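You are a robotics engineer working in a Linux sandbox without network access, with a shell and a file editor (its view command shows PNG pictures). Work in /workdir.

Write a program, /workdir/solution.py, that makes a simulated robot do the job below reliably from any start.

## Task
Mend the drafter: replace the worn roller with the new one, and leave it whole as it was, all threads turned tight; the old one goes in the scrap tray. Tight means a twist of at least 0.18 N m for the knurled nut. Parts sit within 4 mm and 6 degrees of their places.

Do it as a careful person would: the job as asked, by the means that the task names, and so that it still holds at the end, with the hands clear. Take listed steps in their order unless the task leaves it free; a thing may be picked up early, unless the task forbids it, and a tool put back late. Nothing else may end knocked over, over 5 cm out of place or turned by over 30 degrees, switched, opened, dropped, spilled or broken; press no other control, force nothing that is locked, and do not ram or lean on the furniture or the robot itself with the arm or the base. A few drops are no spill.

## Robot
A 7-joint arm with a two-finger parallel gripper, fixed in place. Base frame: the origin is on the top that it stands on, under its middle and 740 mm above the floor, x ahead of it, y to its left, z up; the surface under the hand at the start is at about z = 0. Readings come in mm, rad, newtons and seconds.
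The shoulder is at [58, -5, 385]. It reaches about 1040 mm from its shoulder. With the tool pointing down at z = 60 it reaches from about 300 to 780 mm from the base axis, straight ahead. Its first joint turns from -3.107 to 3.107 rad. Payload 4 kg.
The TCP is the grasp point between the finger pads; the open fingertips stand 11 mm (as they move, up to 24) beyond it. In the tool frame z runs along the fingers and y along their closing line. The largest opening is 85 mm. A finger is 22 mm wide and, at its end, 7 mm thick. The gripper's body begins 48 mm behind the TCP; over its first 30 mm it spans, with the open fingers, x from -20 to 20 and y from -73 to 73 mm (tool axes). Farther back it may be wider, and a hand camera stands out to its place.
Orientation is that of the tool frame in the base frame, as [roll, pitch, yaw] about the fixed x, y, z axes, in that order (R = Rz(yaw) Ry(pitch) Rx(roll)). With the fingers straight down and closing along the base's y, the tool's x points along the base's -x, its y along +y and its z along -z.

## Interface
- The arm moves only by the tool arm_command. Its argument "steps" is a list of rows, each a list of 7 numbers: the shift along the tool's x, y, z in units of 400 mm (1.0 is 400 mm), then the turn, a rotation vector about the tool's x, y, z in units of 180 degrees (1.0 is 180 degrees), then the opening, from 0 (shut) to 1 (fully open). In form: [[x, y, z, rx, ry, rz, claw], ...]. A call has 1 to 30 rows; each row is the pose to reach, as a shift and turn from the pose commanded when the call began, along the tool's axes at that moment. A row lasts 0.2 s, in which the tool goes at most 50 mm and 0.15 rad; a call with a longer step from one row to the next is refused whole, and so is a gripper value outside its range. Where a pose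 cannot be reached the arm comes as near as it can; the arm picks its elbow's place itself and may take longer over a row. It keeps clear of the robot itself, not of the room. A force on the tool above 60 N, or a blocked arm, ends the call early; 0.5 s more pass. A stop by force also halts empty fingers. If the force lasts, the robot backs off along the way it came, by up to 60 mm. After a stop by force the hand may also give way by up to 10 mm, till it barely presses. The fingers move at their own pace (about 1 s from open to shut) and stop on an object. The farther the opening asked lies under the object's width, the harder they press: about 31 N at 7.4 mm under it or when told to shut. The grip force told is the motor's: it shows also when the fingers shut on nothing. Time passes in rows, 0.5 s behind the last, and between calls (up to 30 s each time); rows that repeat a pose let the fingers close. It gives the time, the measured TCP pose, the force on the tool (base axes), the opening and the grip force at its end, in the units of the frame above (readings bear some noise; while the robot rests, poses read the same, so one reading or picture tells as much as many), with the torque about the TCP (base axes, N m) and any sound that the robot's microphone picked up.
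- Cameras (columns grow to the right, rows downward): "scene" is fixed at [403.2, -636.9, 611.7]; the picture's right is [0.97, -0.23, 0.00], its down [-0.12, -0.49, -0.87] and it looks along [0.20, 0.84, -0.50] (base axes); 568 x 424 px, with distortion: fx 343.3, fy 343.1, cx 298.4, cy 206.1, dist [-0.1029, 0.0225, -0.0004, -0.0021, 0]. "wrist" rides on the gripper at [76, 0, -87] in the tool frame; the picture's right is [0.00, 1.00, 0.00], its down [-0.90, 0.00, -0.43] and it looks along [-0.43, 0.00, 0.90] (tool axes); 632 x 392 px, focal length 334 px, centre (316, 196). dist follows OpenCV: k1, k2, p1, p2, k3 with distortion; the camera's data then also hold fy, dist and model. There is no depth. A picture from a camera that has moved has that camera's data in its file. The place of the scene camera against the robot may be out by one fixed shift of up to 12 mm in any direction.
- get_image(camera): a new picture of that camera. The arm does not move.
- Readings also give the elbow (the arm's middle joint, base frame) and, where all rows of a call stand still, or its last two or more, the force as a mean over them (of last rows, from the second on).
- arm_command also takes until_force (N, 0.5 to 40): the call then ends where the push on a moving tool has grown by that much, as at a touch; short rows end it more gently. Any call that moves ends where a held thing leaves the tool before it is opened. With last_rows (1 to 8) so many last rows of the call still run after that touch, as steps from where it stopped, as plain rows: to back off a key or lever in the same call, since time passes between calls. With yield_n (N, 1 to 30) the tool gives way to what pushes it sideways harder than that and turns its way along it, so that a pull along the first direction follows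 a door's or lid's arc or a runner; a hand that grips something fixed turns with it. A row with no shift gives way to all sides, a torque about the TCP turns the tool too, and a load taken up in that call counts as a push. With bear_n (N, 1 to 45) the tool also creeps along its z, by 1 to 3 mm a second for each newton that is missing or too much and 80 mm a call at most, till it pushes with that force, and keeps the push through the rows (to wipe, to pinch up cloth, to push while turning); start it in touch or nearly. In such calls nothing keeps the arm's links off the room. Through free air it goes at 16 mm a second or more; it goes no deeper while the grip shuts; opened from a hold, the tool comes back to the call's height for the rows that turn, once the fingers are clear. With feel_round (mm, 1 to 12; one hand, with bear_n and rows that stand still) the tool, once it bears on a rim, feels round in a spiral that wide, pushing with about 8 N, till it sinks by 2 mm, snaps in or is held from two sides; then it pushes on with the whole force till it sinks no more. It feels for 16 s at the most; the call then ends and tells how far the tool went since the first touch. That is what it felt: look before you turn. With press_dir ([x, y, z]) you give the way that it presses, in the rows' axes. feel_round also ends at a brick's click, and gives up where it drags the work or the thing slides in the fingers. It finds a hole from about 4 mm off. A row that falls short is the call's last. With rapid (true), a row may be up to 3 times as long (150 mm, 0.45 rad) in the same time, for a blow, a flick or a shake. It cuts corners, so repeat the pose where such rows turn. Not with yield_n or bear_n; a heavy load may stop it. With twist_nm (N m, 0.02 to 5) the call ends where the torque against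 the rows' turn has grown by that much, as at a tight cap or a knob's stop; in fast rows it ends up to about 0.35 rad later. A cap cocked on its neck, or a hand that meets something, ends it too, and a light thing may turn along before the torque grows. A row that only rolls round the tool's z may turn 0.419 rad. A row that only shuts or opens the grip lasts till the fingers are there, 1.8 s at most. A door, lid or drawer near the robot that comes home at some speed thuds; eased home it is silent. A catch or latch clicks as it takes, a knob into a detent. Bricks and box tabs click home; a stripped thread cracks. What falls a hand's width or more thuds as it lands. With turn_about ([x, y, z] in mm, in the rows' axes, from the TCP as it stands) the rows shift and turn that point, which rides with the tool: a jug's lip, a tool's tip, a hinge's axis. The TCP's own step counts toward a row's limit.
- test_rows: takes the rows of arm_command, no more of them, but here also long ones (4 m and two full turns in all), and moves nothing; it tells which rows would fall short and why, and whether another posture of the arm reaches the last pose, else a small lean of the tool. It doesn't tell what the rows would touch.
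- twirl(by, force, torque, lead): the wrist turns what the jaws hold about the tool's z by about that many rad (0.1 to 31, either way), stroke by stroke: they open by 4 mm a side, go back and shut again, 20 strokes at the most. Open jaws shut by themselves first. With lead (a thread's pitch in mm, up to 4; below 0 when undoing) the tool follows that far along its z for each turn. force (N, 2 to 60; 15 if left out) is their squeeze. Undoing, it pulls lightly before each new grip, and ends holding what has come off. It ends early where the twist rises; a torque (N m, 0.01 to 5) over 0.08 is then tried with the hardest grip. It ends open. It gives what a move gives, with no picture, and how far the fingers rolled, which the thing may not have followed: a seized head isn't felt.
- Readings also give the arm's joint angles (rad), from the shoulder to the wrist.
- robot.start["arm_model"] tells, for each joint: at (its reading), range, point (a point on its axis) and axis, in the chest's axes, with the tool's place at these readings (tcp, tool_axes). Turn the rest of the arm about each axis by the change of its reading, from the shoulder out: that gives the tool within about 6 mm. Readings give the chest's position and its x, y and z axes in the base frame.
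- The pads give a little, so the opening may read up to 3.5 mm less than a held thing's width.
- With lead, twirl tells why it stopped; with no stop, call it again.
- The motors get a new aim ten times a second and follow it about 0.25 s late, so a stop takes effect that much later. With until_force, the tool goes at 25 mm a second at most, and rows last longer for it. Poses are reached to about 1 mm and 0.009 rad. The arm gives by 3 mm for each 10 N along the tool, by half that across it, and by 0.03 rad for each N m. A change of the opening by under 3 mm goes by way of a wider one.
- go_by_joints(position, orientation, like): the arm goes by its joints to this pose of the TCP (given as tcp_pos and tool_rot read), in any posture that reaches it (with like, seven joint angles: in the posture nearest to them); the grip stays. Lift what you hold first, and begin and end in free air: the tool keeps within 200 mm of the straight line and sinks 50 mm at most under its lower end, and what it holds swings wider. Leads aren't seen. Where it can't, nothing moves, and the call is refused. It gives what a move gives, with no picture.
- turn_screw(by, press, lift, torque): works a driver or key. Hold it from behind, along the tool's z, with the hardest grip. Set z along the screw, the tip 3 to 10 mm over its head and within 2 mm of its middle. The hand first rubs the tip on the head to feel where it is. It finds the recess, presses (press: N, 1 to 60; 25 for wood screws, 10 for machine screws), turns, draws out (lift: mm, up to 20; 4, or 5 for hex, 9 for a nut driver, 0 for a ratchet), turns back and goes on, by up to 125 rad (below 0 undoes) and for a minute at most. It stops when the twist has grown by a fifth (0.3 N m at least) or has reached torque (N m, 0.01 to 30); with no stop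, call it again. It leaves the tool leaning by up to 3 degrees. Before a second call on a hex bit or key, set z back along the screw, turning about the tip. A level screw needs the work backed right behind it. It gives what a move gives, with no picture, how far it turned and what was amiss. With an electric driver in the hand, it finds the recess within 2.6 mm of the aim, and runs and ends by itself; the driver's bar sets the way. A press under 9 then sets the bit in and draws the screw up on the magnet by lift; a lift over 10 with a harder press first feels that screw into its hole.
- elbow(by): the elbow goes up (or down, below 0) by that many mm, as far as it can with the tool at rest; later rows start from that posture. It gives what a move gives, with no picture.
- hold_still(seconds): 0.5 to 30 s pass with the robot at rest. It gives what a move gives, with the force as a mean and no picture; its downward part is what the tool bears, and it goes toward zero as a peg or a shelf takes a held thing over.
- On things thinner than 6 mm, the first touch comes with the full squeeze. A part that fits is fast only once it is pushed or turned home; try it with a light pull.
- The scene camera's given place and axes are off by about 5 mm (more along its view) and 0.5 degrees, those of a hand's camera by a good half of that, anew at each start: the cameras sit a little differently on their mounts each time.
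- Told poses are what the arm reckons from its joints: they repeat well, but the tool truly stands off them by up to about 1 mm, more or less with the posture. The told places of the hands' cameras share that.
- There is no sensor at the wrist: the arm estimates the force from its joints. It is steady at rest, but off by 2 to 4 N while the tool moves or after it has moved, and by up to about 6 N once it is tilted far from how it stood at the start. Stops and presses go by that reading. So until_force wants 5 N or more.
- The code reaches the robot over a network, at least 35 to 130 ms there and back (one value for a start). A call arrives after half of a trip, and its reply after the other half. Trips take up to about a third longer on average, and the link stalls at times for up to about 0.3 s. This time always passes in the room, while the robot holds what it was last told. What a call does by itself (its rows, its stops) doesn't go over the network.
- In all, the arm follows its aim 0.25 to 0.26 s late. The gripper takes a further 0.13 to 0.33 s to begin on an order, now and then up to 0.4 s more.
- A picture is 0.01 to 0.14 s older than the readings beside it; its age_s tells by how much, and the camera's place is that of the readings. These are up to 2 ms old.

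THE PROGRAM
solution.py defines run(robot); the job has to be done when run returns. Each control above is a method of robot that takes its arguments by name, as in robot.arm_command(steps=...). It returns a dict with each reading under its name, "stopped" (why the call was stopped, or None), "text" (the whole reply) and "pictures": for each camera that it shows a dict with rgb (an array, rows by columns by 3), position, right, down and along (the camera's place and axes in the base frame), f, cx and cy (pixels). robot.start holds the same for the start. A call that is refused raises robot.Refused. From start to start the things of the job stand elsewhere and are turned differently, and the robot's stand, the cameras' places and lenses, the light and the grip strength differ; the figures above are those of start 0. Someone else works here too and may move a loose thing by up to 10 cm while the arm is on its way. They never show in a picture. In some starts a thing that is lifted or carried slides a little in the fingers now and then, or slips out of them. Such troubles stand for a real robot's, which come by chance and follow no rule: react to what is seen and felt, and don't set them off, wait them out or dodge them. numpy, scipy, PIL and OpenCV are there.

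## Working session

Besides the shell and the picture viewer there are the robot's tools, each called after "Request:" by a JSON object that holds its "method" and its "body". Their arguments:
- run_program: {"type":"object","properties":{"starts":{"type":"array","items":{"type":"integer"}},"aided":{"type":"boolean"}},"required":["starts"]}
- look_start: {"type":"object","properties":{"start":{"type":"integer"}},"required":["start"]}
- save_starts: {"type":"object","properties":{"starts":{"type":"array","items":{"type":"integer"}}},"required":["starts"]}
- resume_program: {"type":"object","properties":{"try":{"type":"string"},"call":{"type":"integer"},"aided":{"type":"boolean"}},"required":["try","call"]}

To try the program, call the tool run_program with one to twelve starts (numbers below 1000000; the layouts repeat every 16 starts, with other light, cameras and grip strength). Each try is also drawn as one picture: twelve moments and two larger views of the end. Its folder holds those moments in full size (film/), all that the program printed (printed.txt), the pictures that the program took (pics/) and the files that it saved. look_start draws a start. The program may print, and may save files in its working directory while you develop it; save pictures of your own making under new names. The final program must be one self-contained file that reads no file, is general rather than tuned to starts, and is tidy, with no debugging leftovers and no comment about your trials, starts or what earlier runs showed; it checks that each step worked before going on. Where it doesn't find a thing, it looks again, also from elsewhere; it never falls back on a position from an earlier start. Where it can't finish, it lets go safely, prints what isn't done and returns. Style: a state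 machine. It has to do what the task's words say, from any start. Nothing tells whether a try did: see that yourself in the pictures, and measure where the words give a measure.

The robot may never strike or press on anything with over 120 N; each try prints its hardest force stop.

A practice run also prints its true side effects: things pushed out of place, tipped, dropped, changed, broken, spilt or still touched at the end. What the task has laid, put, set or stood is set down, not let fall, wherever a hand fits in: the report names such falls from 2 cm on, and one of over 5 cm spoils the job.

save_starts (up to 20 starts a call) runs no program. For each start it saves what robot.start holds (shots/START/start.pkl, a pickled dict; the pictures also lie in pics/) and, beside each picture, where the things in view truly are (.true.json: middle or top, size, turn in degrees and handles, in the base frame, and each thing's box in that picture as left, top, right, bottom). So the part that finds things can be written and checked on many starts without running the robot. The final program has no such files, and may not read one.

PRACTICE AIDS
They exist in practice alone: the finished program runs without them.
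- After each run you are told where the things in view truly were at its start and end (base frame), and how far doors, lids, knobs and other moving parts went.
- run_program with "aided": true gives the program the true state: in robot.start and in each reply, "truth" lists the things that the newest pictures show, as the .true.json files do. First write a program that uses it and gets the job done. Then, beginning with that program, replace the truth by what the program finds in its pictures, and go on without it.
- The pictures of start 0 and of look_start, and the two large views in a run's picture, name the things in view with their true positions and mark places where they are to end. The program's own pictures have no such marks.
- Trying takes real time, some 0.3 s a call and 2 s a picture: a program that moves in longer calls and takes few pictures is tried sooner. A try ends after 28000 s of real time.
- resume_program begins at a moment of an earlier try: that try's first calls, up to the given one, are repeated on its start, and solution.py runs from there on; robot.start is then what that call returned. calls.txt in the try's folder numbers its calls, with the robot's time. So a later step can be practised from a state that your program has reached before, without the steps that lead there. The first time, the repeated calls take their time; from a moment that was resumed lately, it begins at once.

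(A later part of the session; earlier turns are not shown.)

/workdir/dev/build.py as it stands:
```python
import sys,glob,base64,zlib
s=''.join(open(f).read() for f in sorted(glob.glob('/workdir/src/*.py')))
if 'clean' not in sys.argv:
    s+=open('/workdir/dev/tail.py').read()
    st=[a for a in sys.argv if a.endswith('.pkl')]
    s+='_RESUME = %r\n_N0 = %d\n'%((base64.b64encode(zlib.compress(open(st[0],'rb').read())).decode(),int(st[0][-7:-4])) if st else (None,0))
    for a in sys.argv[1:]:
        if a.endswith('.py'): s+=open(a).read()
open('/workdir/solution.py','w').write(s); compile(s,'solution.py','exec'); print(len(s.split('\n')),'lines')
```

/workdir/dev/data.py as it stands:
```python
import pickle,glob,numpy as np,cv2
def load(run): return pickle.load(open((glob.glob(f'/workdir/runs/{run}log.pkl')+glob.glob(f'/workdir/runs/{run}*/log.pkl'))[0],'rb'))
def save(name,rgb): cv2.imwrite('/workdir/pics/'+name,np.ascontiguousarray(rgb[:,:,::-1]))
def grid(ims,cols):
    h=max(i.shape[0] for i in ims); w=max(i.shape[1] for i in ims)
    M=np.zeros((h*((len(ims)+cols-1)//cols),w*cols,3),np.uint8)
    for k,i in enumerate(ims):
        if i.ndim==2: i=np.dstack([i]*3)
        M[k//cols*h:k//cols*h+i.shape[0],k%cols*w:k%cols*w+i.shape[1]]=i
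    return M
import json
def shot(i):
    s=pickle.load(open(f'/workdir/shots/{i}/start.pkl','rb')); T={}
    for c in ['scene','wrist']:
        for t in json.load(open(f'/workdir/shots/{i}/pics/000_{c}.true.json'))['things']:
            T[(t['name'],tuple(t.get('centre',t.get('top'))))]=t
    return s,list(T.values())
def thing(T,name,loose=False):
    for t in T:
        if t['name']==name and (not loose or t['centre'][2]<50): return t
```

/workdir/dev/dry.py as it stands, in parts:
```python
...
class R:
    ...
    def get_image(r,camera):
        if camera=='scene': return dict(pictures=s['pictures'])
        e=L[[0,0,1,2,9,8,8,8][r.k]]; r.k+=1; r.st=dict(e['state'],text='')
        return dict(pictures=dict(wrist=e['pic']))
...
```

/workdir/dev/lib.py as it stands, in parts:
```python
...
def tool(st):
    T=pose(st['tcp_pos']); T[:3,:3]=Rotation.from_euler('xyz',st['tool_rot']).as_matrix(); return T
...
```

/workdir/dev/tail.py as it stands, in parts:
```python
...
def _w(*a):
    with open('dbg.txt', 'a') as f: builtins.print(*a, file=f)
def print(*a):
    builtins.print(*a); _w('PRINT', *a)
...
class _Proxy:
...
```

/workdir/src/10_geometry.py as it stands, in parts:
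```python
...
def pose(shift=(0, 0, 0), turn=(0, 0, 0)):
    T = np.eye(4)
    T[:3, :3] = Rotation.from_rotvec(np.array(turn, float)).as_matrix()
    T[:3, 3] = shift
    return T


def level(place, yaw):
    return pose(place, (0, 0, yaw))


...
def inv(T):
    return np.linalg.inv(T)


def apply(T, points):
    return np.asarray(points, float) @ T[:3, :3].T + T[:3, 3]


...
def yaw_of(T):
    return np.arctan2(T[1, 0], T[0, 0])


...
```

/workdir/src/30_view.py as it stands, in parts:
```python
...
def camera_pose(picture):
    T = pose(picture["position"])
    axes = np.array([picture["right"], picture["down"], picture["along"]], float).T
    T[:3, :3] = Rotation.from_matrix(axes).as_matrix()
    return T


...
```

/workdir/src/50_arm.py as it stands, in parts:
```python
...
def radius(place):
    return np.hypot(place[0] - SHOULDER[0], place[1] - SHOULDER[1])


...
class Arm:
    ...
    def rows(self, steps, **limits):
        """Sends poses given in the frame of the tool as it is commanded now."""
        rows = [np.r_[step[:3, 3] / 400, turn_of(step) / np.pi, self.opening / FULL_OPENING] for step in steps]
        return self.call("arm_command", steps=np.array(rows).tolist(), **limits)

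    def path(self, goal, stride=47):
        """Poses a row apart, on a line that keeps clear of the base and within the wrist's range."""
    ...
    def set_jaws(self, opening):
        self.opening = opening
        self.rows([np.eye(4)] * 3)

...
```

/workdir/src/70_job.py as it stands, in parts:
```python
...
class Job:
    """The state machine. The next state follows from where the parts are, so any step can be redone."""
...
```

View /workdir/pics/stuck.png

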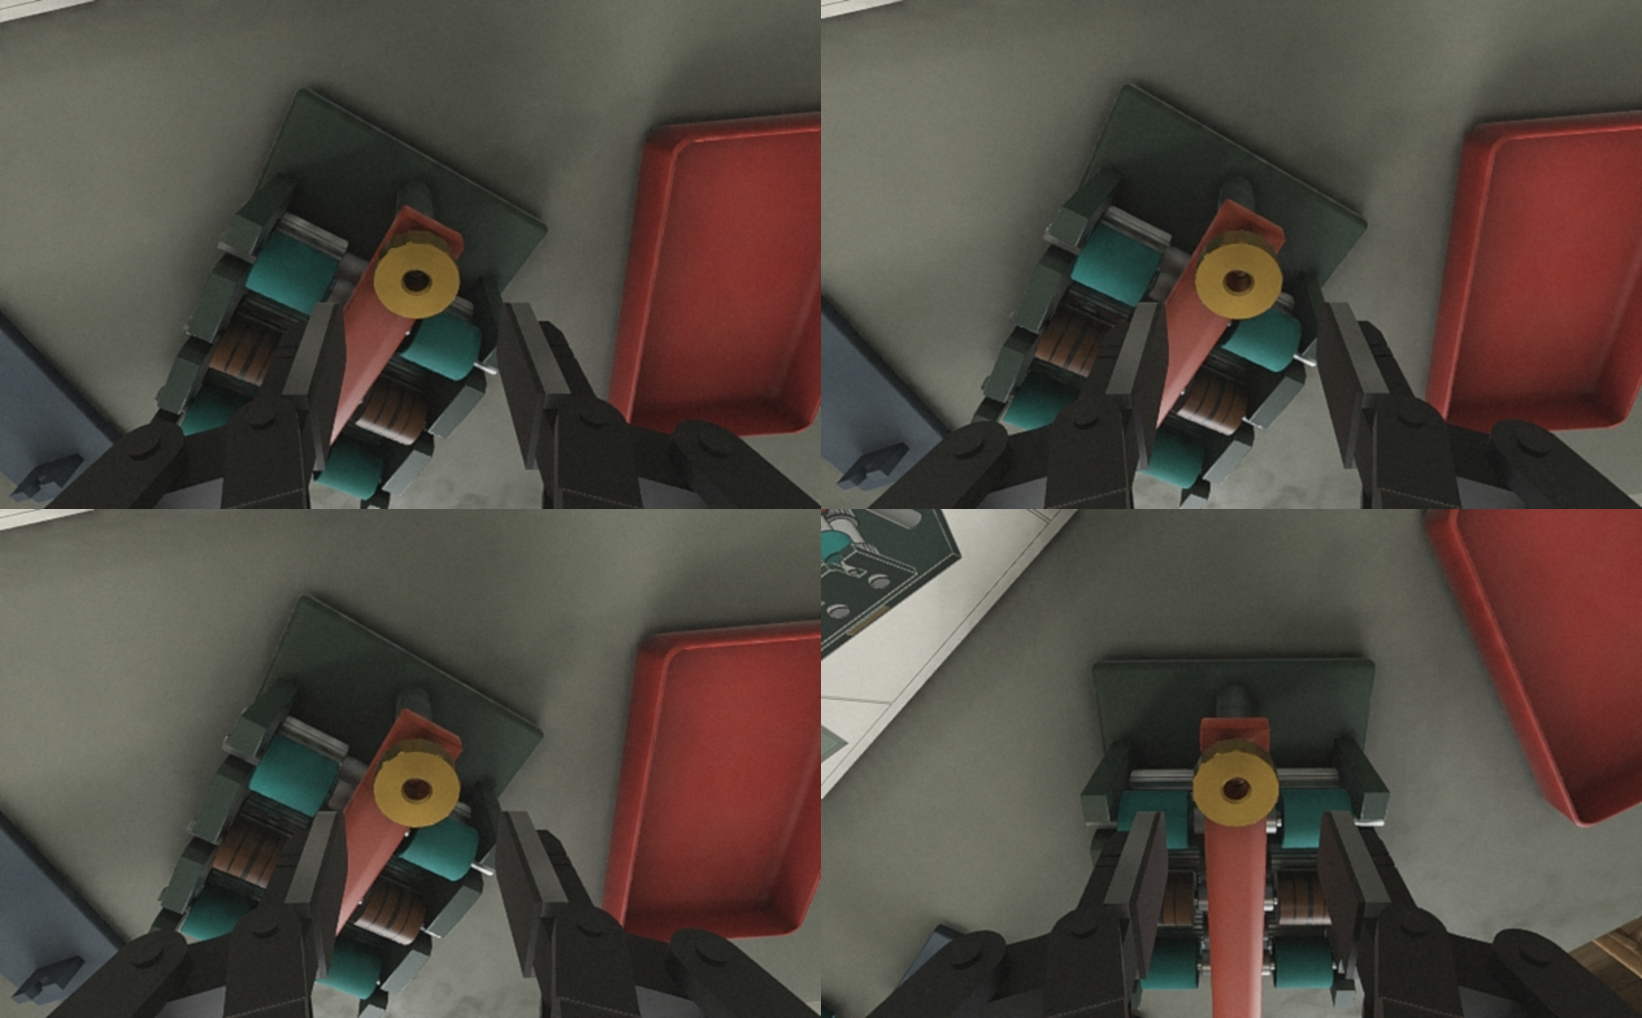

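```bash
cd /workdir && cat > dev/x_stuck.py <<'E'

def run(robot):
    p=_Proxy(robot); p.job=Job(p); arm=p.job.arm
    def nut(tag):
        o=robot.get_image(camera='wrist')
        L=[x for x in o['truth'] if 'nut' in x['name']]
        x=min(L,key=lambda x:np.linalg.norm(np.array(x['centre'])-arm.tool[:3,3]))
        _w('   >>',tag,x['centre'],x['yaw'],x['tilt'],'tool yaw %.1f'%np.degrees(yaw_of(arm.tool)),'M',arm.reading['moment'])
    def step(dz=0,turn=0): arm.rows([pose((0,0,-dz),(0,0,turn))]*4)
    nut('open'); arm.set_jaws(0); nut('shut')
    for k in range(4): step(1.5); nut('pull')
    step(-6); nut('back')
    for k in range(6): step(0,-0.06); nut('undo')
    for k in range(3): step(1.5); nut('pull')
    for k in range(6): step(0,-0.06); nut('undo pulled')
    for k in range(3): step(1.5); nut('pull')
    for k in range(4): step(0,0.1); nut('do pulled')
    for k in range(4): step(0,-0.2); nut('undo pulled')
E
python3 dev/build.py dev/x_stuck.py
```

```text
1344 lines
```

Request:
{"method": "resume_program", "body": {"try": "014_start0", "call": 65, "aided": true}}

```text
start 0: the program ran to its end; ended at 656 s after 65 calls; force stops 0; side effects: draft nut is still touched; picture: runs/015_start0/film.png
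truly, at the start (base frame, mm): drafter stand middle [533.0, 159.0, 49.0], turned 48.0 degrees; roller middle [499.0, 122.0, 62.0], turned 48.0 degrees; roller middle [149.0, 231.0, 14.0], turned -13.0 degrees; roller middle [566.0, 196.0, 62.0], turned 48.0 degrees; weighting arm middle [533.0, 159.0, 80.0], turned 48.0 degrees; knurled nut middle [470.0, 89.0, 98.0], turned 48.0 degrees; knurled nut middle [596.0, 229.0, 98.0], turned 48.0 degrees; worn roller middle [533.0, 159.0, 62.0], turned 48.0 degrees; draft scrap top [766.0, 129.0, 4.0], turned -8.0 degrees; spare roller board middle [282.0, 145.0, 17.0], turned 9.0 degrees; drafter leaflet middle [527.0, 444.0, 133.0], turned -2.0 degrees
truly, at the end (base frame, mm): drafter stand middle [533.0, 159.0, 49.0], turned 48.0 degrees; roller middle [499.0, 122.0, 62.0], turned 48.0 degrees; roller middle [149.0, 231.0, 14.0], turned -13.0 degrees; roller middle [566.0, 196.0, 62.0], turned 48.0 degrees; weighting arm middle [533.0, 159.0, 80.0], turned 48.0 degrees; knurled nut middle [360.0, -29.0, 8.0], turned 29.0 degrees; knurled nut middle [595.0, 228.0, 113.0], turned -129.0 degrees; worn roller middle [533.0, 159.0, 62.0], turned 48.0 degrees; draft scrap top [766.0, 129.0, 4.0], turned -8.0 degrees; drafter leaflet middle [527.0, 444.0, 133.0], turned -2.0 degrees; scrap tray middle [766.0, 129.0, 16.0], turned -8.0 degrees; spare roller board middle [282.0, 145.0, 17.0], turned 9.0 degrees
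```

```bash
cd /workdir && cut -c1-200 runs/015_start0/dbg.txt
```

```text
   >> open [596.0, 229.0, 104.0] -172.0 0 tool yaw 78.0 M [-0.17, -0.12, -0.15]
1 arm_c t607 n3  [595.7, 227.6, 124.6] roll 0.96 tilt 0.004 F [-4.0, 0.1, 2.0] M 0.02 w 29.7 31.0   
   >> shut [596.0, 229.0, 104.0] -172.0 0 tool yaw 78.0 M [-0.24, -0.23, 0.02]
2 arm_c t608 n4  [595.7, 227.6, 124.6] roll 0.96 tilt 0.004 F [-3.9, 0.5, -0.3] M -0.02 w 29.7 30.8   
   >> pull [596.0, 229.0, 104.0] -172.0 0 tool yaw 78.0 M [-0.2, -0.24, -0.02]
3 arm_c t610 n4  [597.0, 227.1, 127.4] roll 0.96 tilt 0.007 F [-1.2, -0.5, 0.5] M -0.05 w 29.7 30.6   
   >> pull [597.0, 228.0, 107.0] -172.0 0 tool yaw 78.0 M [-0.23, 0.03, -0.05]
4 arm_c t612 n4  [596.9, 227.4, 128.7] roll 0.96 tilt 0.007 F [-0.9, -0.9, 0.6] M -0.12 w 29.7 30.9   
   >> pull [597.0, 228.0, 109.0] -172.0 0 tool yaw 78.0 M [0.12, -0.14, -0.12]
5 arm_c t613 n4  [596.7, 227.5, 130.1] roll 0.96 tilt 0.007 F [-1.0, -0.8, 0.0] M -0.08 w 29.7 30.8   
   >> pull [597.0, 228.0, 110.0] -172.0 0 tool yaw 78.0 M [-0.05, -0.17, -0.08]
6 arm_c t615 n4  [595.8, 227.7, 124.4] roll 0.96 tilt 0.007 F [-4.3, -0.4, 2.4] M 0.03 w 29.1 30.5   
   >> back [596.0, 229.0, 104.0] -173.0 0 tool yaw 78.0 M [-0.16, -0.2, 0.03]
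7 arm_c t616 n4  [596.0, 228.1, 124.4] roll 1.01 tilt 0.005 F [-4.0, 1.2, 1.0] M -0.27 w 29.1 31.0   
   >> undo [596.0, 229.0, 104.0] -173.0 0 tool yaw 81.0 M [-0.11, -0.17, -0.27]
8 arm_c t618 n4  [596.0, 227.5, 124.4] roll 1.06 tilt 0.005 F [-4.7, 0.6, 1.6] M -0.47 w 29.1 30.9   
   >> undo [596.0, 229.0, 104.0] -173.0 0 tool yaw 83.9 M [0.03, -0.11, -0.47]
9 arm_c t619 n4  [596.0, 227.6, 124.3] roll 1.13 tilt 0.006 F [-4.6, 0.1, 2.2] M -0.38 w 29.7 30.8   
   >> undo [596.0, 229.0, 104.0] -173.0 0 tool yaw 87.5 M [-0.04, -0.06, -0.38]
10 arm_c t621 n4  [596.2, 227.7, 124.2] roll 1.19 tilt 0.007 F [-4.3, -0.3, 2.8] M -0.43 w 29.7 30.6   
   >> undo [596.0, 229.0, 104.0] -173.0 0 tool yaw 90.9 M [0.09, 0.08, -0.43]
11 arm_c t622 n4  [596.1, 227.6, 124.1] roll 1.25 tilt 0.008 F [-1.4, -0.6, 0.8] M -0.23 w 30.0 31.1   
   >> undo [596.0, 229.0, 104.0] -173.0 0 tool yaw 94.6 M [-0.04, 0.04, -0.23]
12 arm_c t624 n4  [596.5, 227.2, 124.2] roll 1.31 tilt 0.004 F [-0.4, 0.0, 0.7] M -0.41 w 30.0 30.9   
   >> undo [596.0, 229.0, 104.0] -173.0 0 tool yaw 97.9 M [-0.12, 0.12, -0.41]
13 arm_c t626 n4  [596.5, 227.2, 124.2] roll 1.31 tilt 0.004 F [0.0, 0.4, -2.3] M -0.45 w 30.0 30.0   
   >> pull [596.0, 229.0, 104.0] -173.0 0 tool yaw 97.9 M [-0.03, 0.09, -0.45]
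14 arm_c t627 n4  [596.5, 227.2, 127.3] roll 1.32 tilt 0.004 F [-0.6, 0.1, 0.0] M -0.13 w 30.0 30.1   
   >> pull [596.0, 229.0, 107.0] -173.0 0 tool yaw 98.4 M [-0.24, 0.13, -0.13]
15 arm_c t629 n4  [596.3, 226.9, 128.3] roll 1.32 tilt 0.004 F [-0.7, 0.5, 0.3] M -0.09 w 30.0 30.9   
   >> pull [596.0, 228.0, 109.0] -173.0 0 tool yaw 98.4 M [-0.28, -0.09, -0.09]
16 arm_c t630 n4  [596.2, 227.0, 127.9] roll 1.38 tilt 0.004 F [-0.6, -0.2, 0.0] M -0.14 w 30.0 30.7   
   >> undo pulled [596.0, 228.0, 108.0] -169.0 0 tool yaw 101.8 M [-0.09, 0.01, -0.14]
17 arm_c t632 n4  [596.2, 227.0, 128.5] roll 1.43 tilt 0.004 F [-0.9, -0.3, -0.3] M -0.04 w 30.0 30.5   
   >> undo pulled [596.0, 229.0, 109.0] -166.0 0 tool yaw 105.1 M [-0.18, -0.08, -0.04]
18 arm_c t634 n4  [596.1, 227.4, 128.1] roll 1.50 tilt 0.004 F [-1.4, 0.1, -0.4] M 0.03 w 30.0 30.4   
   >> undo pulled [595.0, 229.0, 108.0] -162.0 0 tool yaw 108.7 M [-0.19, -0.19, 0.03]
19 arm_c t635 n4  [596.7, 227.4, 128.4] roll 1.56 tilt 0.004 F [-0.7, -0.3, 0.6] M -0.03 w 30.0 30.7   
   >> undo pulled [596.0, 229.0, 109.0] -159.0 0 tool yaw 112.3 M [-0.06, -0.21, -0.03]
20 arm_c t637 n4  [596.5, 226.7, 128.2] roll 1.62 tilt 0.004 F [-1.6, -0.6, 0.4] M -0.11 w 30.0 30.7   
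   >> undo pulled [596.0, 228.0, 109.0] -155.0 0 tool yaw 115.5 M [-0.11, -0.15, -0.11]
21 arm_c t638 n4  [596.5, 226.7, 128.0] roll 1.68 tilt 0.006 F [-1.0, -0.2, 0.7] M -0.15 w 30.0 30.7   
   >> undo pulled [596.0, 228.0, 108.0] -152.0 0 tool yaw 118.9 M [-0.21, -0.12, -0.15]
22 arm_c t640 n4  [596.4, 226.6, 130.3] roll 1.68 tilt 0.006 F [-1.2, -0.2, 0.3] M -0.09 w 30.0 30.9   
   >> pull [595.0, 228.0, 110.0] -152.0 0 tool yaw 118.9 M [-0.06, -0.07, -0.09]
23 arm_c t642 n4  [596.9, 227.8, 131.9] roll 1.67 tilt 0.006 F [-0.9, -0.4, -0.1] M -0.06 w 30.0 30.9   
   >> pull [596.0, 229.0, 112.0] -152.0 0 tool yaw 118.9 M [-0.1, 0.01, -0.06]
24 arm_c t643 n4  [596.7, 227.6, 132.8] roll 1.67 tilt 0.006 F [-0.9, -0.3, -0.2] M -0.16 w 30.0 30.8   
   >> pull [596.0, 229.0, 113.0] -152.0 0 tool yaw 118.9 M [0.06, -0.03, -0.16]
25 arm_c t645 n4  [596.4, 227.5, 133.5] roll 1.58 tilt 0.003 F [-1.4, 0.2, -0.2] M 0.0 w 30.0 30.3   
   >> do pulled [596.0, 229.0, 114.0] -157.0 0 tool yaw 113.7 M [-0.2, -0.01, 0.0]
26 arm_c t646 n4  [596.3, 227.2, 133.5] roll 1.48 tilt 0.004 F [-0.8, 0.0, -0.2] M -0.07 w 30.0 30.7   
   >> do pulled [596.0, 228.0, 114.0] -163.0 0 tool yaw 107.7 M [-0.21, 0.04, -0.07]
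27 arm_c t648 n4  [596.5, 227.2, 133.0] roll 1.38 tilt 0.002 F [-1.2, -0.9, 0.5] M -0.07 w 30.0 30.6   
   >> do pulled [596.0, 229.0, 113.0] -169.0 0 tool yaw 101.9 M [-0.04, -0.03, -0.07]
28 arm_c t649 n4  [596.3, 227.0, 132.7] roll 1.28 tilt 0.002 F [-1.0, -0.6, 0.2] M 0.05 w 30.0 30.9   
   >> do pulled [596.0, 228.0, 113.0] -175.0 0 tool yaw 96.1 M [-0.09, -0.06, 0.05]
29 arm_c t651 n4  [596.7, 226.9, 133.5] roll 1.48 tilt 0.002 F [-1.5, -0.5, 0.0] M -0.15 w 30.0 30.6   
   >> undo pulled [596.0, 228.0, 114.0] -163.0 0 tool yaw 107.6 M [-0.03, -0.1, -0.15]
30 arm_c t653 n4  [596.7, 226.8, 133.3] roll 1.68 tilt 0.005 F [-0.4, -1.3, 0.4] M -0.27 w 30.0 30.8   
   >> undo pulled [596.0, 228.0, 113.0] -152.0 0 tool yaw 119.1 M [0.05, 0.17, -0.27]
31 arm_c t654 n4  [596.7, 227.3, 133.1] roll 1.88 tilt 0.005 F [-0.7, -1.7, 0.9] M 0.11 w 30.0 31.1   
   >> undo pulled [595.0, 228.0, 113.0] -141.0 0 tool yaw 130.5 M [0.04, -0.04, 0.11]
32 arm_c t656 n4  [596.5, 227.3, 132.8] roll 2.08 tilt 0.005 F [-1.0, -0.7, 0.8] M 0.05 w 30.0 30.9   
   >> undo pulled [595.0, 228.0, 113.0] -129.0 0 tool yaw 142.1 M [-0.2, -0.14, 0.05]
```

```bash
cd /workdir && awk '/call 52$/,/call 85$/' runs/014_start28/dbg.txt | cut -c1-210; grep -c . runs/014_start5/dbg.txt; grep -h "=====\|PRINT" runs/014_start5/dbg.txt | head -20
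```

```text
===== PARK near nut call 52
    parking near nut (674.6 249.5 8.0 | 0.0 0.0 0.0)
53 arm_c t268 n5  [266.2, 297.1, 330.7] roll 1.13 tilt 0.004 F [0.4, -0.2, -1.2] M -0.23 w 29.6 29.0   
54 arm_c t273 n19  [674.6, 248.9, 329.8] roll -0.38 tilt 0.002 F [0.4, 0.3, -1.0] M -0.13 w 29.6 29.0   
55 arm_c t274 n5  [675.2, 249.3, 159.9] roll -0.39 tilt 0.002 F [1.0, -0.2, -1.6] M 0.02 w 29.6 28.2   
56 pic wrist true in hand knurled nut [ 1.8  0.3 20.9] tilt 0
    fit 1 v ['gold'] q0.40 (673.3 249.7 133.7 | -0.0 -0.1 -180.0) d (1.8 -0.3 0.0 | -0.0 -0.0 0.0) 
    grip (-1.8 -0.3 26.2 | 0.0 -0.0 -0.0)
57 arm_c t276 n4  [677.2, 249.5, 56.6] roll -0.38 tilt 0.005 F [0.2, 0.0, -1.0] M -0.11 w 29.6 28.7   
58 arm_c t279 n13 uf [676.6, 249.5, 29.3] roll -0.39 tilt 0.004 F [-0.1, -0.5, 2.8] M 0.11 w 29.6 29.2   
    lower gap None off (-0.2 -0.5 -4.9 | -0.2 -0.1 -0.1)
PRINT Setback (set aside the near nut): the bench is not clear there
59 arm_c t280 n3  [676.6, 249.5, 29.3] roll -0.39 tilt 0.004 F [-0.1, -0.4, 2.8] M 0.1 w 29.6 29.1   
60 arm_c t283 n11 uf [676.0, 249.0, 52.2] roll -0.39 tilt 0.006 F [1.9, 0.0, -1.5] M -0.2 w 29.6 29.1   
61 arm_c t284 n4  [676.1, 249.5, 160.1] roll -0.38 tilt 0.006 F [-0.5, 0.3, -0.5] M -0.04 w 29.6 28.5   
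===== PARK near nut call 61
    parking near nut (662.6 -62.5 8.0 | 0.0 0.0 0.0)
62 arm_c t287 n8  [662.8, -63.7, 161.0] roll -0.42 tilt 0.002 F [1.5, -0.1, -1.3] M -0.02 w 0.0 23.0   
63 pic wrist true in hand knurled nut [-37.3 -74.1 150. ] tilt 29
PRINT Setback (set aside the near nut): the near nut is not between the fingers
64 arm_c t288 n3  [662.8, -63.7, 161.0] roll -0.42 tilt 0.003 F [2.0, -0.3, -1.3] M -0.05 w 0.0 23.2  stopped in row 1: the held thing left the tool; the commanded pose is now the measured one 
65 arm_c t289 n3  [662.8, -63.7, 161.0] roll -0.42 tilt 0.003 F [1.9, -1.0, -0.7] M -0.06 w 28.1 0.1   
===== PARK near nut call 65
66 arm_c t290 n2  [661.5, -62.5, 160.1] roll -0.42 tilt 0.004 F [0.0, -0.7, -0.5] M -0.1 w 44.0 0.0   
67 pic wrist 
    matches ['0.82@670,18']
    fit 1 v ['gold'] q0.54 (671.5 15.6 13.0 | 0.0 -0.0 65.0) d (-2.1 -2.2 2.0 | 0.0 -0.0 -0.0) 
68 arm_c t292 n3  [671.1, 15.3, 159.7] roll -0.55 tilt 0.002 F [0.2, -0.7, -0.5] M -0.05 w 44.0 0.1   
69 pic wrist 
    matches ['0.74@672,19']
    fit 1 v ['gold'] q0.89 (671.5 18.2 12.8 | 0.1 -0.1 85.0) d (-0.4 -0.1 1.8 | 0.1 -0.1 -0.0) 
70 arm_c t293 n3  [671.3, 18.9, 69.0] roll -0.55 tilt 0.005 F [0.9, 1.5, -0.4] M -0.12 w 44.0 0.0   
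71 pic wrist 
    matches ['0.77@672,18']
    fit 2 v ['gold'] q0.57 (671.4 18.6 11.2 | 0.0 -0.1 85.0) d (0.5 0.2 0.2 | 0.0 -0.1 -0.0) 
72 arm_c t294 n2  [672.1, 18.2, 58.3] roll -0.55 tilt 0.003 F [1.1, 0.3, -1.0] M -0.04 w 44.0 0.1   
73 arm_c t295 n2  [671.1, 18.7, 53.3] roll -0.55 tilt 0.004 F [0.1, 1.1, -0.2] M 0.02 w 44.0 0.0   
74 arm_c t298 n11 uf [671.3, 18.7, 30.3] roll -0.55 tilt 0.005 F [0.2, 0.3, 0.4] M 0.08 w 44.0 0.0   
75 arm_c t300 n3  [671.4, 18.7, 30.5] roll -0.55 tilt 0.005 F [0.5, 0.2, 0.8] M 0.03 w 30.3 28.9   
76 arm_c t302 n6 uf [671.4, 18.8, 40.1] roll -0.55 tilt 0.005 F [0.7, 0.3, -3.1] M -0.12 w 30.3 28.5   
77 arm_c t303 n4  [671.3, 17.9, 160.2] roll -0.55 tilt 0.005 F [0.4, 0.7, -1.3] M -0.14 w 30.3 28.5   
78 arm_c t304 n3  [662.4, -63.0, 159.4] roll -0.42 tilt 0.004 F [0.4, -0.5, -0.4] M -0.15 w 30.3 29.3   
79 pic wrist true in hand knurled nut [-2.5  0.4 19.4] tilt 29
    fit 1 v ['gold'] q0.29 (665.6 -62.9 140.3 | -0.1 -0.2 150.0) d (-2.8 -1.7 -0.0 | 0.0 -0.0 0.0) 
    grip (0.0 0.0 19.1 | 0.0 0.0 0.0)
80 arm_c t306 n4  [662.8, -62.1, 48.8] roll -0.42 tilt 0.004 F [0.3, 0.5, -0.3] M 0.1 w 30.3 29.1   
81 arm_c t309 n13 uf [663.7, -61.9, 30.5] roll -0.42 tilt 0.005 F [0.6, -0.9, 0.2] M 0.09 w 30.0 28.6  stopped in row 12: the force on the tool changed by as much as was asked; the commanded pose now lies on th
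82 arm_c t310 n6 uf [663.5, -62.1, 30.5] roll -0.42 tilt 0.005 F [0.7, -0.3, 0.9] M -0.01 w 30.0 28.7  stopped in row 4: the force on the tool changed by as much as was asked; the commanded pose now lies on the
    lower gap 3.361404527040772 off (-0.7 -0.8 3.4 | 0.1 0.3 -0.0)
83 arm_c t312 n3  [663.5, -62.1, 30.5] roll -0.42 tilt 0.005 F [1.9, 0.8, -0.2] M -0.01 w 44.0 0.1   
84 arm_c t313 n2  [663.1, -62.1, 60.4] roll -0.42 tilt 0.005 F [0.1, 0.4, -0.1] M -0.05 w 44.0 0.1   
85 arm_c t314 n4  [663.1, -62.8, 160.1] roll -0.42 tilt 0.005 F [1.2, 0.5, -0.1] M -0.06 w 44.0 0.0   
===== UNSCREW far nut call 85
452
===== SURVEY None call 0
===== UNSCREW near nut call 16
PRINT Setback (unscrew the near nut): the nut did not come off
===== UNSCREW near nut call 32
PRINT Setback (unscrew the near nut): the nut did not come off
===== UNSCREW near nut call 48
PRINT Setback (unscrew the near nut): the nut did not come off
===== UNSCREW near nut call 64
PRINT Setback (unscrew the near nut): the nut did not come off
===== UNSCREW near nut call 80
PRINT Setback (unscrew the near nut): the nut did not come off
===== UNSCREW near nut call 96
PRINT Setback (unscrew the near nut): the nut did not come off
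===== UNSCREW near nut call 112
===== PARK near nut call 123
===== UNSCREW far nut call 130
PRINT Setback (unscrew the far nut): the nut did not come off
===== UNSCREW far nut call 145
PRINT Setback (unscrew the far nut): the nut did not come off
===== UNSCREW far nut call 161
```

```bash
cd /workdir && python3 - <<'E'
import sys; sys.path.insert(0,'dev')
from lib import *
for i in range(16):
    s,T=shot(i)
    lf=thing(T,'drafter leaflet'); st=thing(T,'drafter stand')
    if not lf or not st: print(i,'missing'); continue
    L=level(lf['centre'],np.radians(lf['yaw'])); S=level(st['centre'],np.radians(st['yaw']))
    out=[]
    for sx in (-94,94):
        q=apply(inv(L)@S,(sx,0,0))[:2]; out.append(np.linalg.norm(np.maximum(np.abs(q)-np.array(lf['size'][:2])/2,0)))
    print(i,np.round(out),lf['size'],[round(radius(apply(S,(sx,0,0)))) for sx in (-94,94)], sorted({t['name'] for t in T}-{'drafter leaflet','drafter stand','roller','worn roller','knurled nut','weighting arm','draft scrap','scrap tray'}))
E
```

```text
0 [260. 116.] [420.0, 193.0, 265.0] [420, 583] ['spare roller board']
1 [142. 241.] [420.0, 193.0, 265.0] [320, 496] []
2 [201. 343.] [420.0, 193.0, 265.0] [532, 577] ['spare roller board']
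3 [290. 345.] [420.0, 193.0, 265.0] [398, 586] ['spare roller board']
4 [156. 127.] [420.0, 193.0, 265.0] [432, 619] ['spare roller board']
5 [220. 317.] [420.0, 193.0, 265.0] [472, 643] ['spare roller board']
6 missing
7 missing
8 [242. 306.] [420.0, 193.0, 265.0] [389, 561] ['spare roller board']
9 [179. 303.] [420.0, 193.0, 265.0] [438, 559] ['spare roller board']
10 [282. 233.] [420.0, 193.0, 265.0] [479, 659] ['spare roller board']
11 [118. 289.] [420.0, 193.0, 265.0] [470, 541] []
12 missing
13 missing
14 [297. 194.] [420.0, 193.0, 265.0] [368, 523] ['spare roller board']
15 [174. 226.] [420.0, 193.0, 265.0] [477, 635] ['spare roller board']
```

```bash
cd /workdir && python3 - <<'E'
import sys; sys.path.insert(0,'dev')
from data import *
L=load('014_start28/')
F=sorted(glob.glob('runs/014_start28/pics/*.png'))[2:]
print(len(L),len(F))
ims=[]
for e,f in zip(L,F):
    if e['n'] in (56,63,67,69,71,79):
        print(e['n'],f,[(x['centre'],x['yaw'],x['tilt'],x['foot_top_z']) for x in e['truth'] if 'nut' in x['name']])
        ims.append(cv2.imread(f)[:,:,::-1])
save('slip28.png',grid(ims,3))
E
```

```text
35 35
56 runs/014_start28/pics/067_wrist.png [([677.0, 249.0, 139.0], -97.0, 0, [131.0, 147.0]), ([643.0, 104.0, 98.0], -4.0, 0, [90.0, 106.0])]
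63 runs/014_start28/pics/075_wrist.png [([668.0, 19.0, 11.0], -145.0, 29, [-6.0, 29.0]), ([643.0, 104.0, 98.0], -4.0, 0, [90.0, 106.0])]
67 runs/014_start28/pics/079_wrist.png [([668.0, 19.0, 11.0], -145.0, 29, [-6.0, 29.0]), ([643.0, 104.0, 98.0], -4.0, 0, [90.0, 106.0])]
69 runs/014_start28/pics/081_wrist.png [([668.0, 19.0, 11.0], -145.0, 29, [-6.0, 29.0]), ([643.0, 104.0, 98.0], -4.0, 0, [90.0, 106.0])]
71 runs/014_start28/pics/083_wrist.png [([668.0, 19.0, 11.0], -145.0, 29, [-6.0, 29.0]), ([643.0, 104.0, 98.0], -4.0, 0, [90.0, 106.0])]
79 runs/014_start28/pics/092_wrist.png [([660.0, -62.0, 140.0], -146.0, 29, [123.0, 157.0]), ([643.0, 104.0, 98.0], -4.0, 0, [90.0, 106.0])]
```

View /workdir/pics/slip28.png

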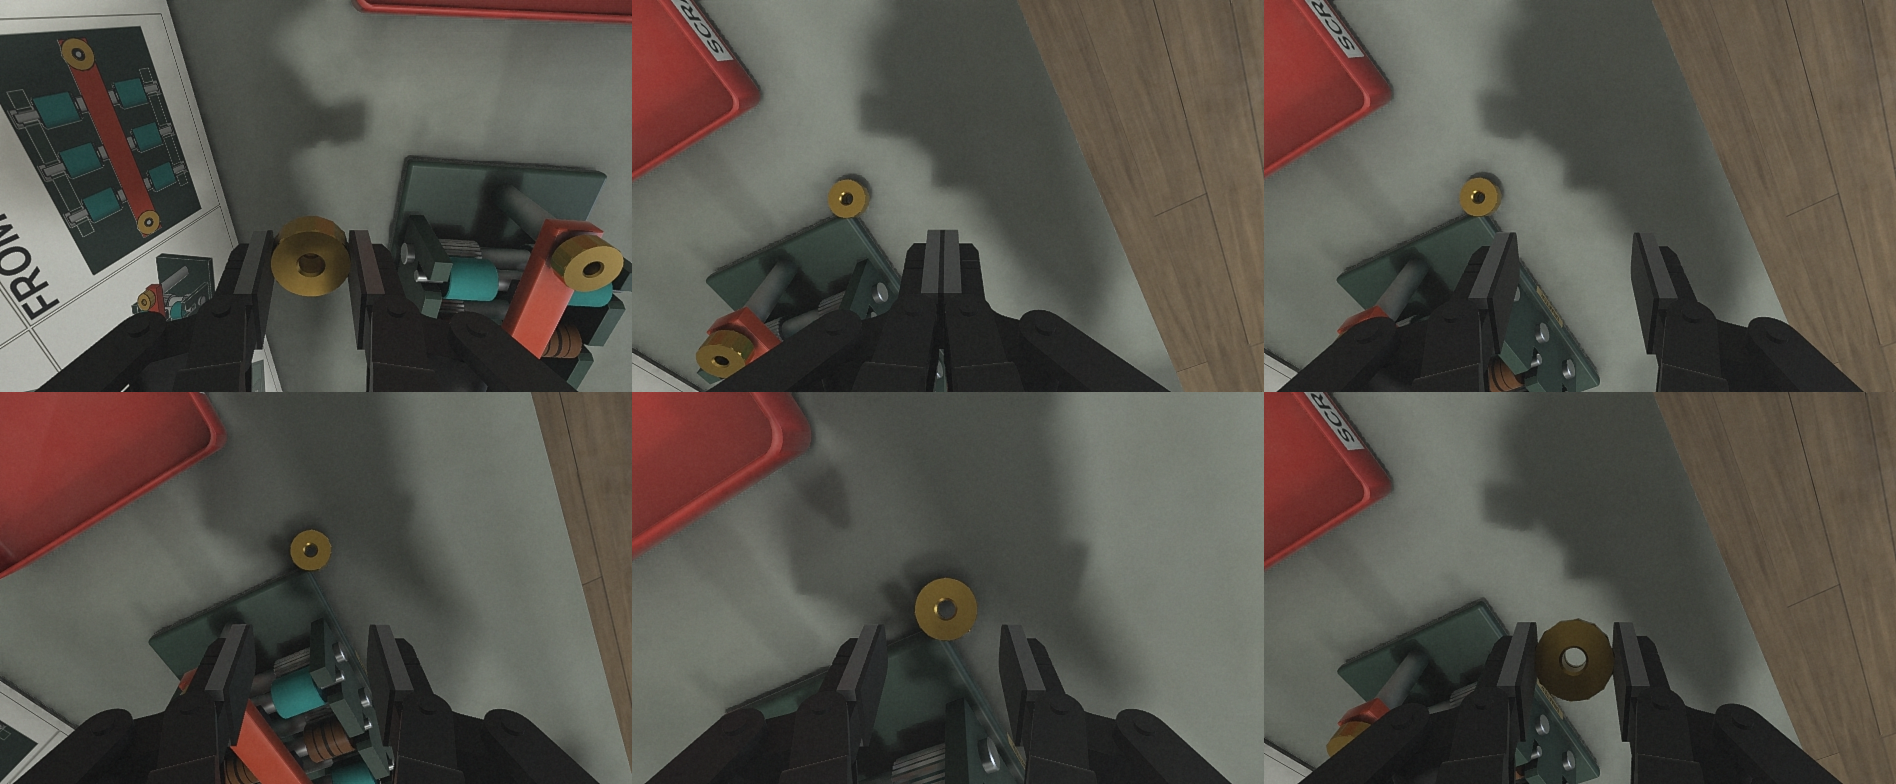

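```bash
cd /workdir && python3 - <<'E'
import sys; sys.path.insert(0,'dev')
from lib import *
ims=[]
for run in ('014_start28/','014_start0/','014_start13/'):
    L=load(run); F=sorted(glob.glob(f'runs/{run}pics/*.png'))[2:]
    C=[]
    for e,f in zip(L,F):
        if e['cam']!='wrist': continue
        cam=camera_pose(e['pic'])@e['mount']
        for x in e['truth']:
            if 'nut' in x['name']:
                q=apply(inv(cam),x['centre']); uv=q[:2]/q[2]*e['pic']['f']+(316,196)
                d=np.array(x['centre'])-cam[:3,3]; el=np.degrees(np.arcsin(-d[2]/np.linalg.norm(d)))
                if q[2]>0 and (uv>25).all() and uv[0]<607 and uv[1]<367: C.append((el+np.linalg.norm(d)*.03,f,uv,q[2],el,x['centre']))
    C.sort(key=lambda c:c[0]); seen=[]
    for c in C:
        if any(np.abs(c[2]-s).max()<8 for s in seen): continue
        seen.append(c[2]); im=cv2.imread(c[1])[:,:,::-1]; r=int(24*334/c[3])
        ims.append(cv2.resize(cv2.getRectSubPix(np.ascontiguousarray(im),(2*r,2*r),tuple(c[2])),(300,300),interpolation=cv2.INTER_CUBIC)); print(c[1],round(c[4]),c[5])
        if len(seen)==5: break
save('nutshape.png',np.clip(grid(ims,5)*1.5,0,255).astype(np.uint8))
E
```

```text
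runs/014_start28/pics/092_wrist.png 33 [643.0, 104.0, 98.0]
runs/014_start28/pics/067_wrist.png 39 [643.0, 104.0, 98.0]
runs/014_start28/pics/081_wrist.png 43 [643.0, 104.0, 98.0]
runs/014_start28/pics/133_wrist.png 52 [712.0, -5.0, 143.0]
runs/014_start28/pics/123_wrist.png 49 [655.0, -59.0, 8.0]
runs/014_start0/pics/047_wrist.png 55 [360.0, -29.0, 139.0]
runs/014_start0/pics/014_wrist.png 59 [470.0, 89.0, 98.0]
runs/014_start0/pics/018_wrist.png 61 [470.0, 89.0, 98.0]
runs/014_start0/pics/172_wrist.png 62 [596.0, 229.0, 104.0]
runs/014_start0/pics/055_wrist.png 64 [596.0, 229.0, 98.0]
runs/014_start13/pics/175_wrist.png 39 [416.0, 57.0, 8.0]
runs/014_start13/pics/154_wrist.png 43 [416.0, 57.0, 8.0]
runs/014_start13/pics/139_wrist.png 45 [416.0, 57.0, 8.0]
runs/014_start13/pics/056_wrist.png 54 [416.0, 51.0, 143.0]
runs/014_start13/pics/016_wrist.png 59 [502.0, 18.0, 98.0]
```

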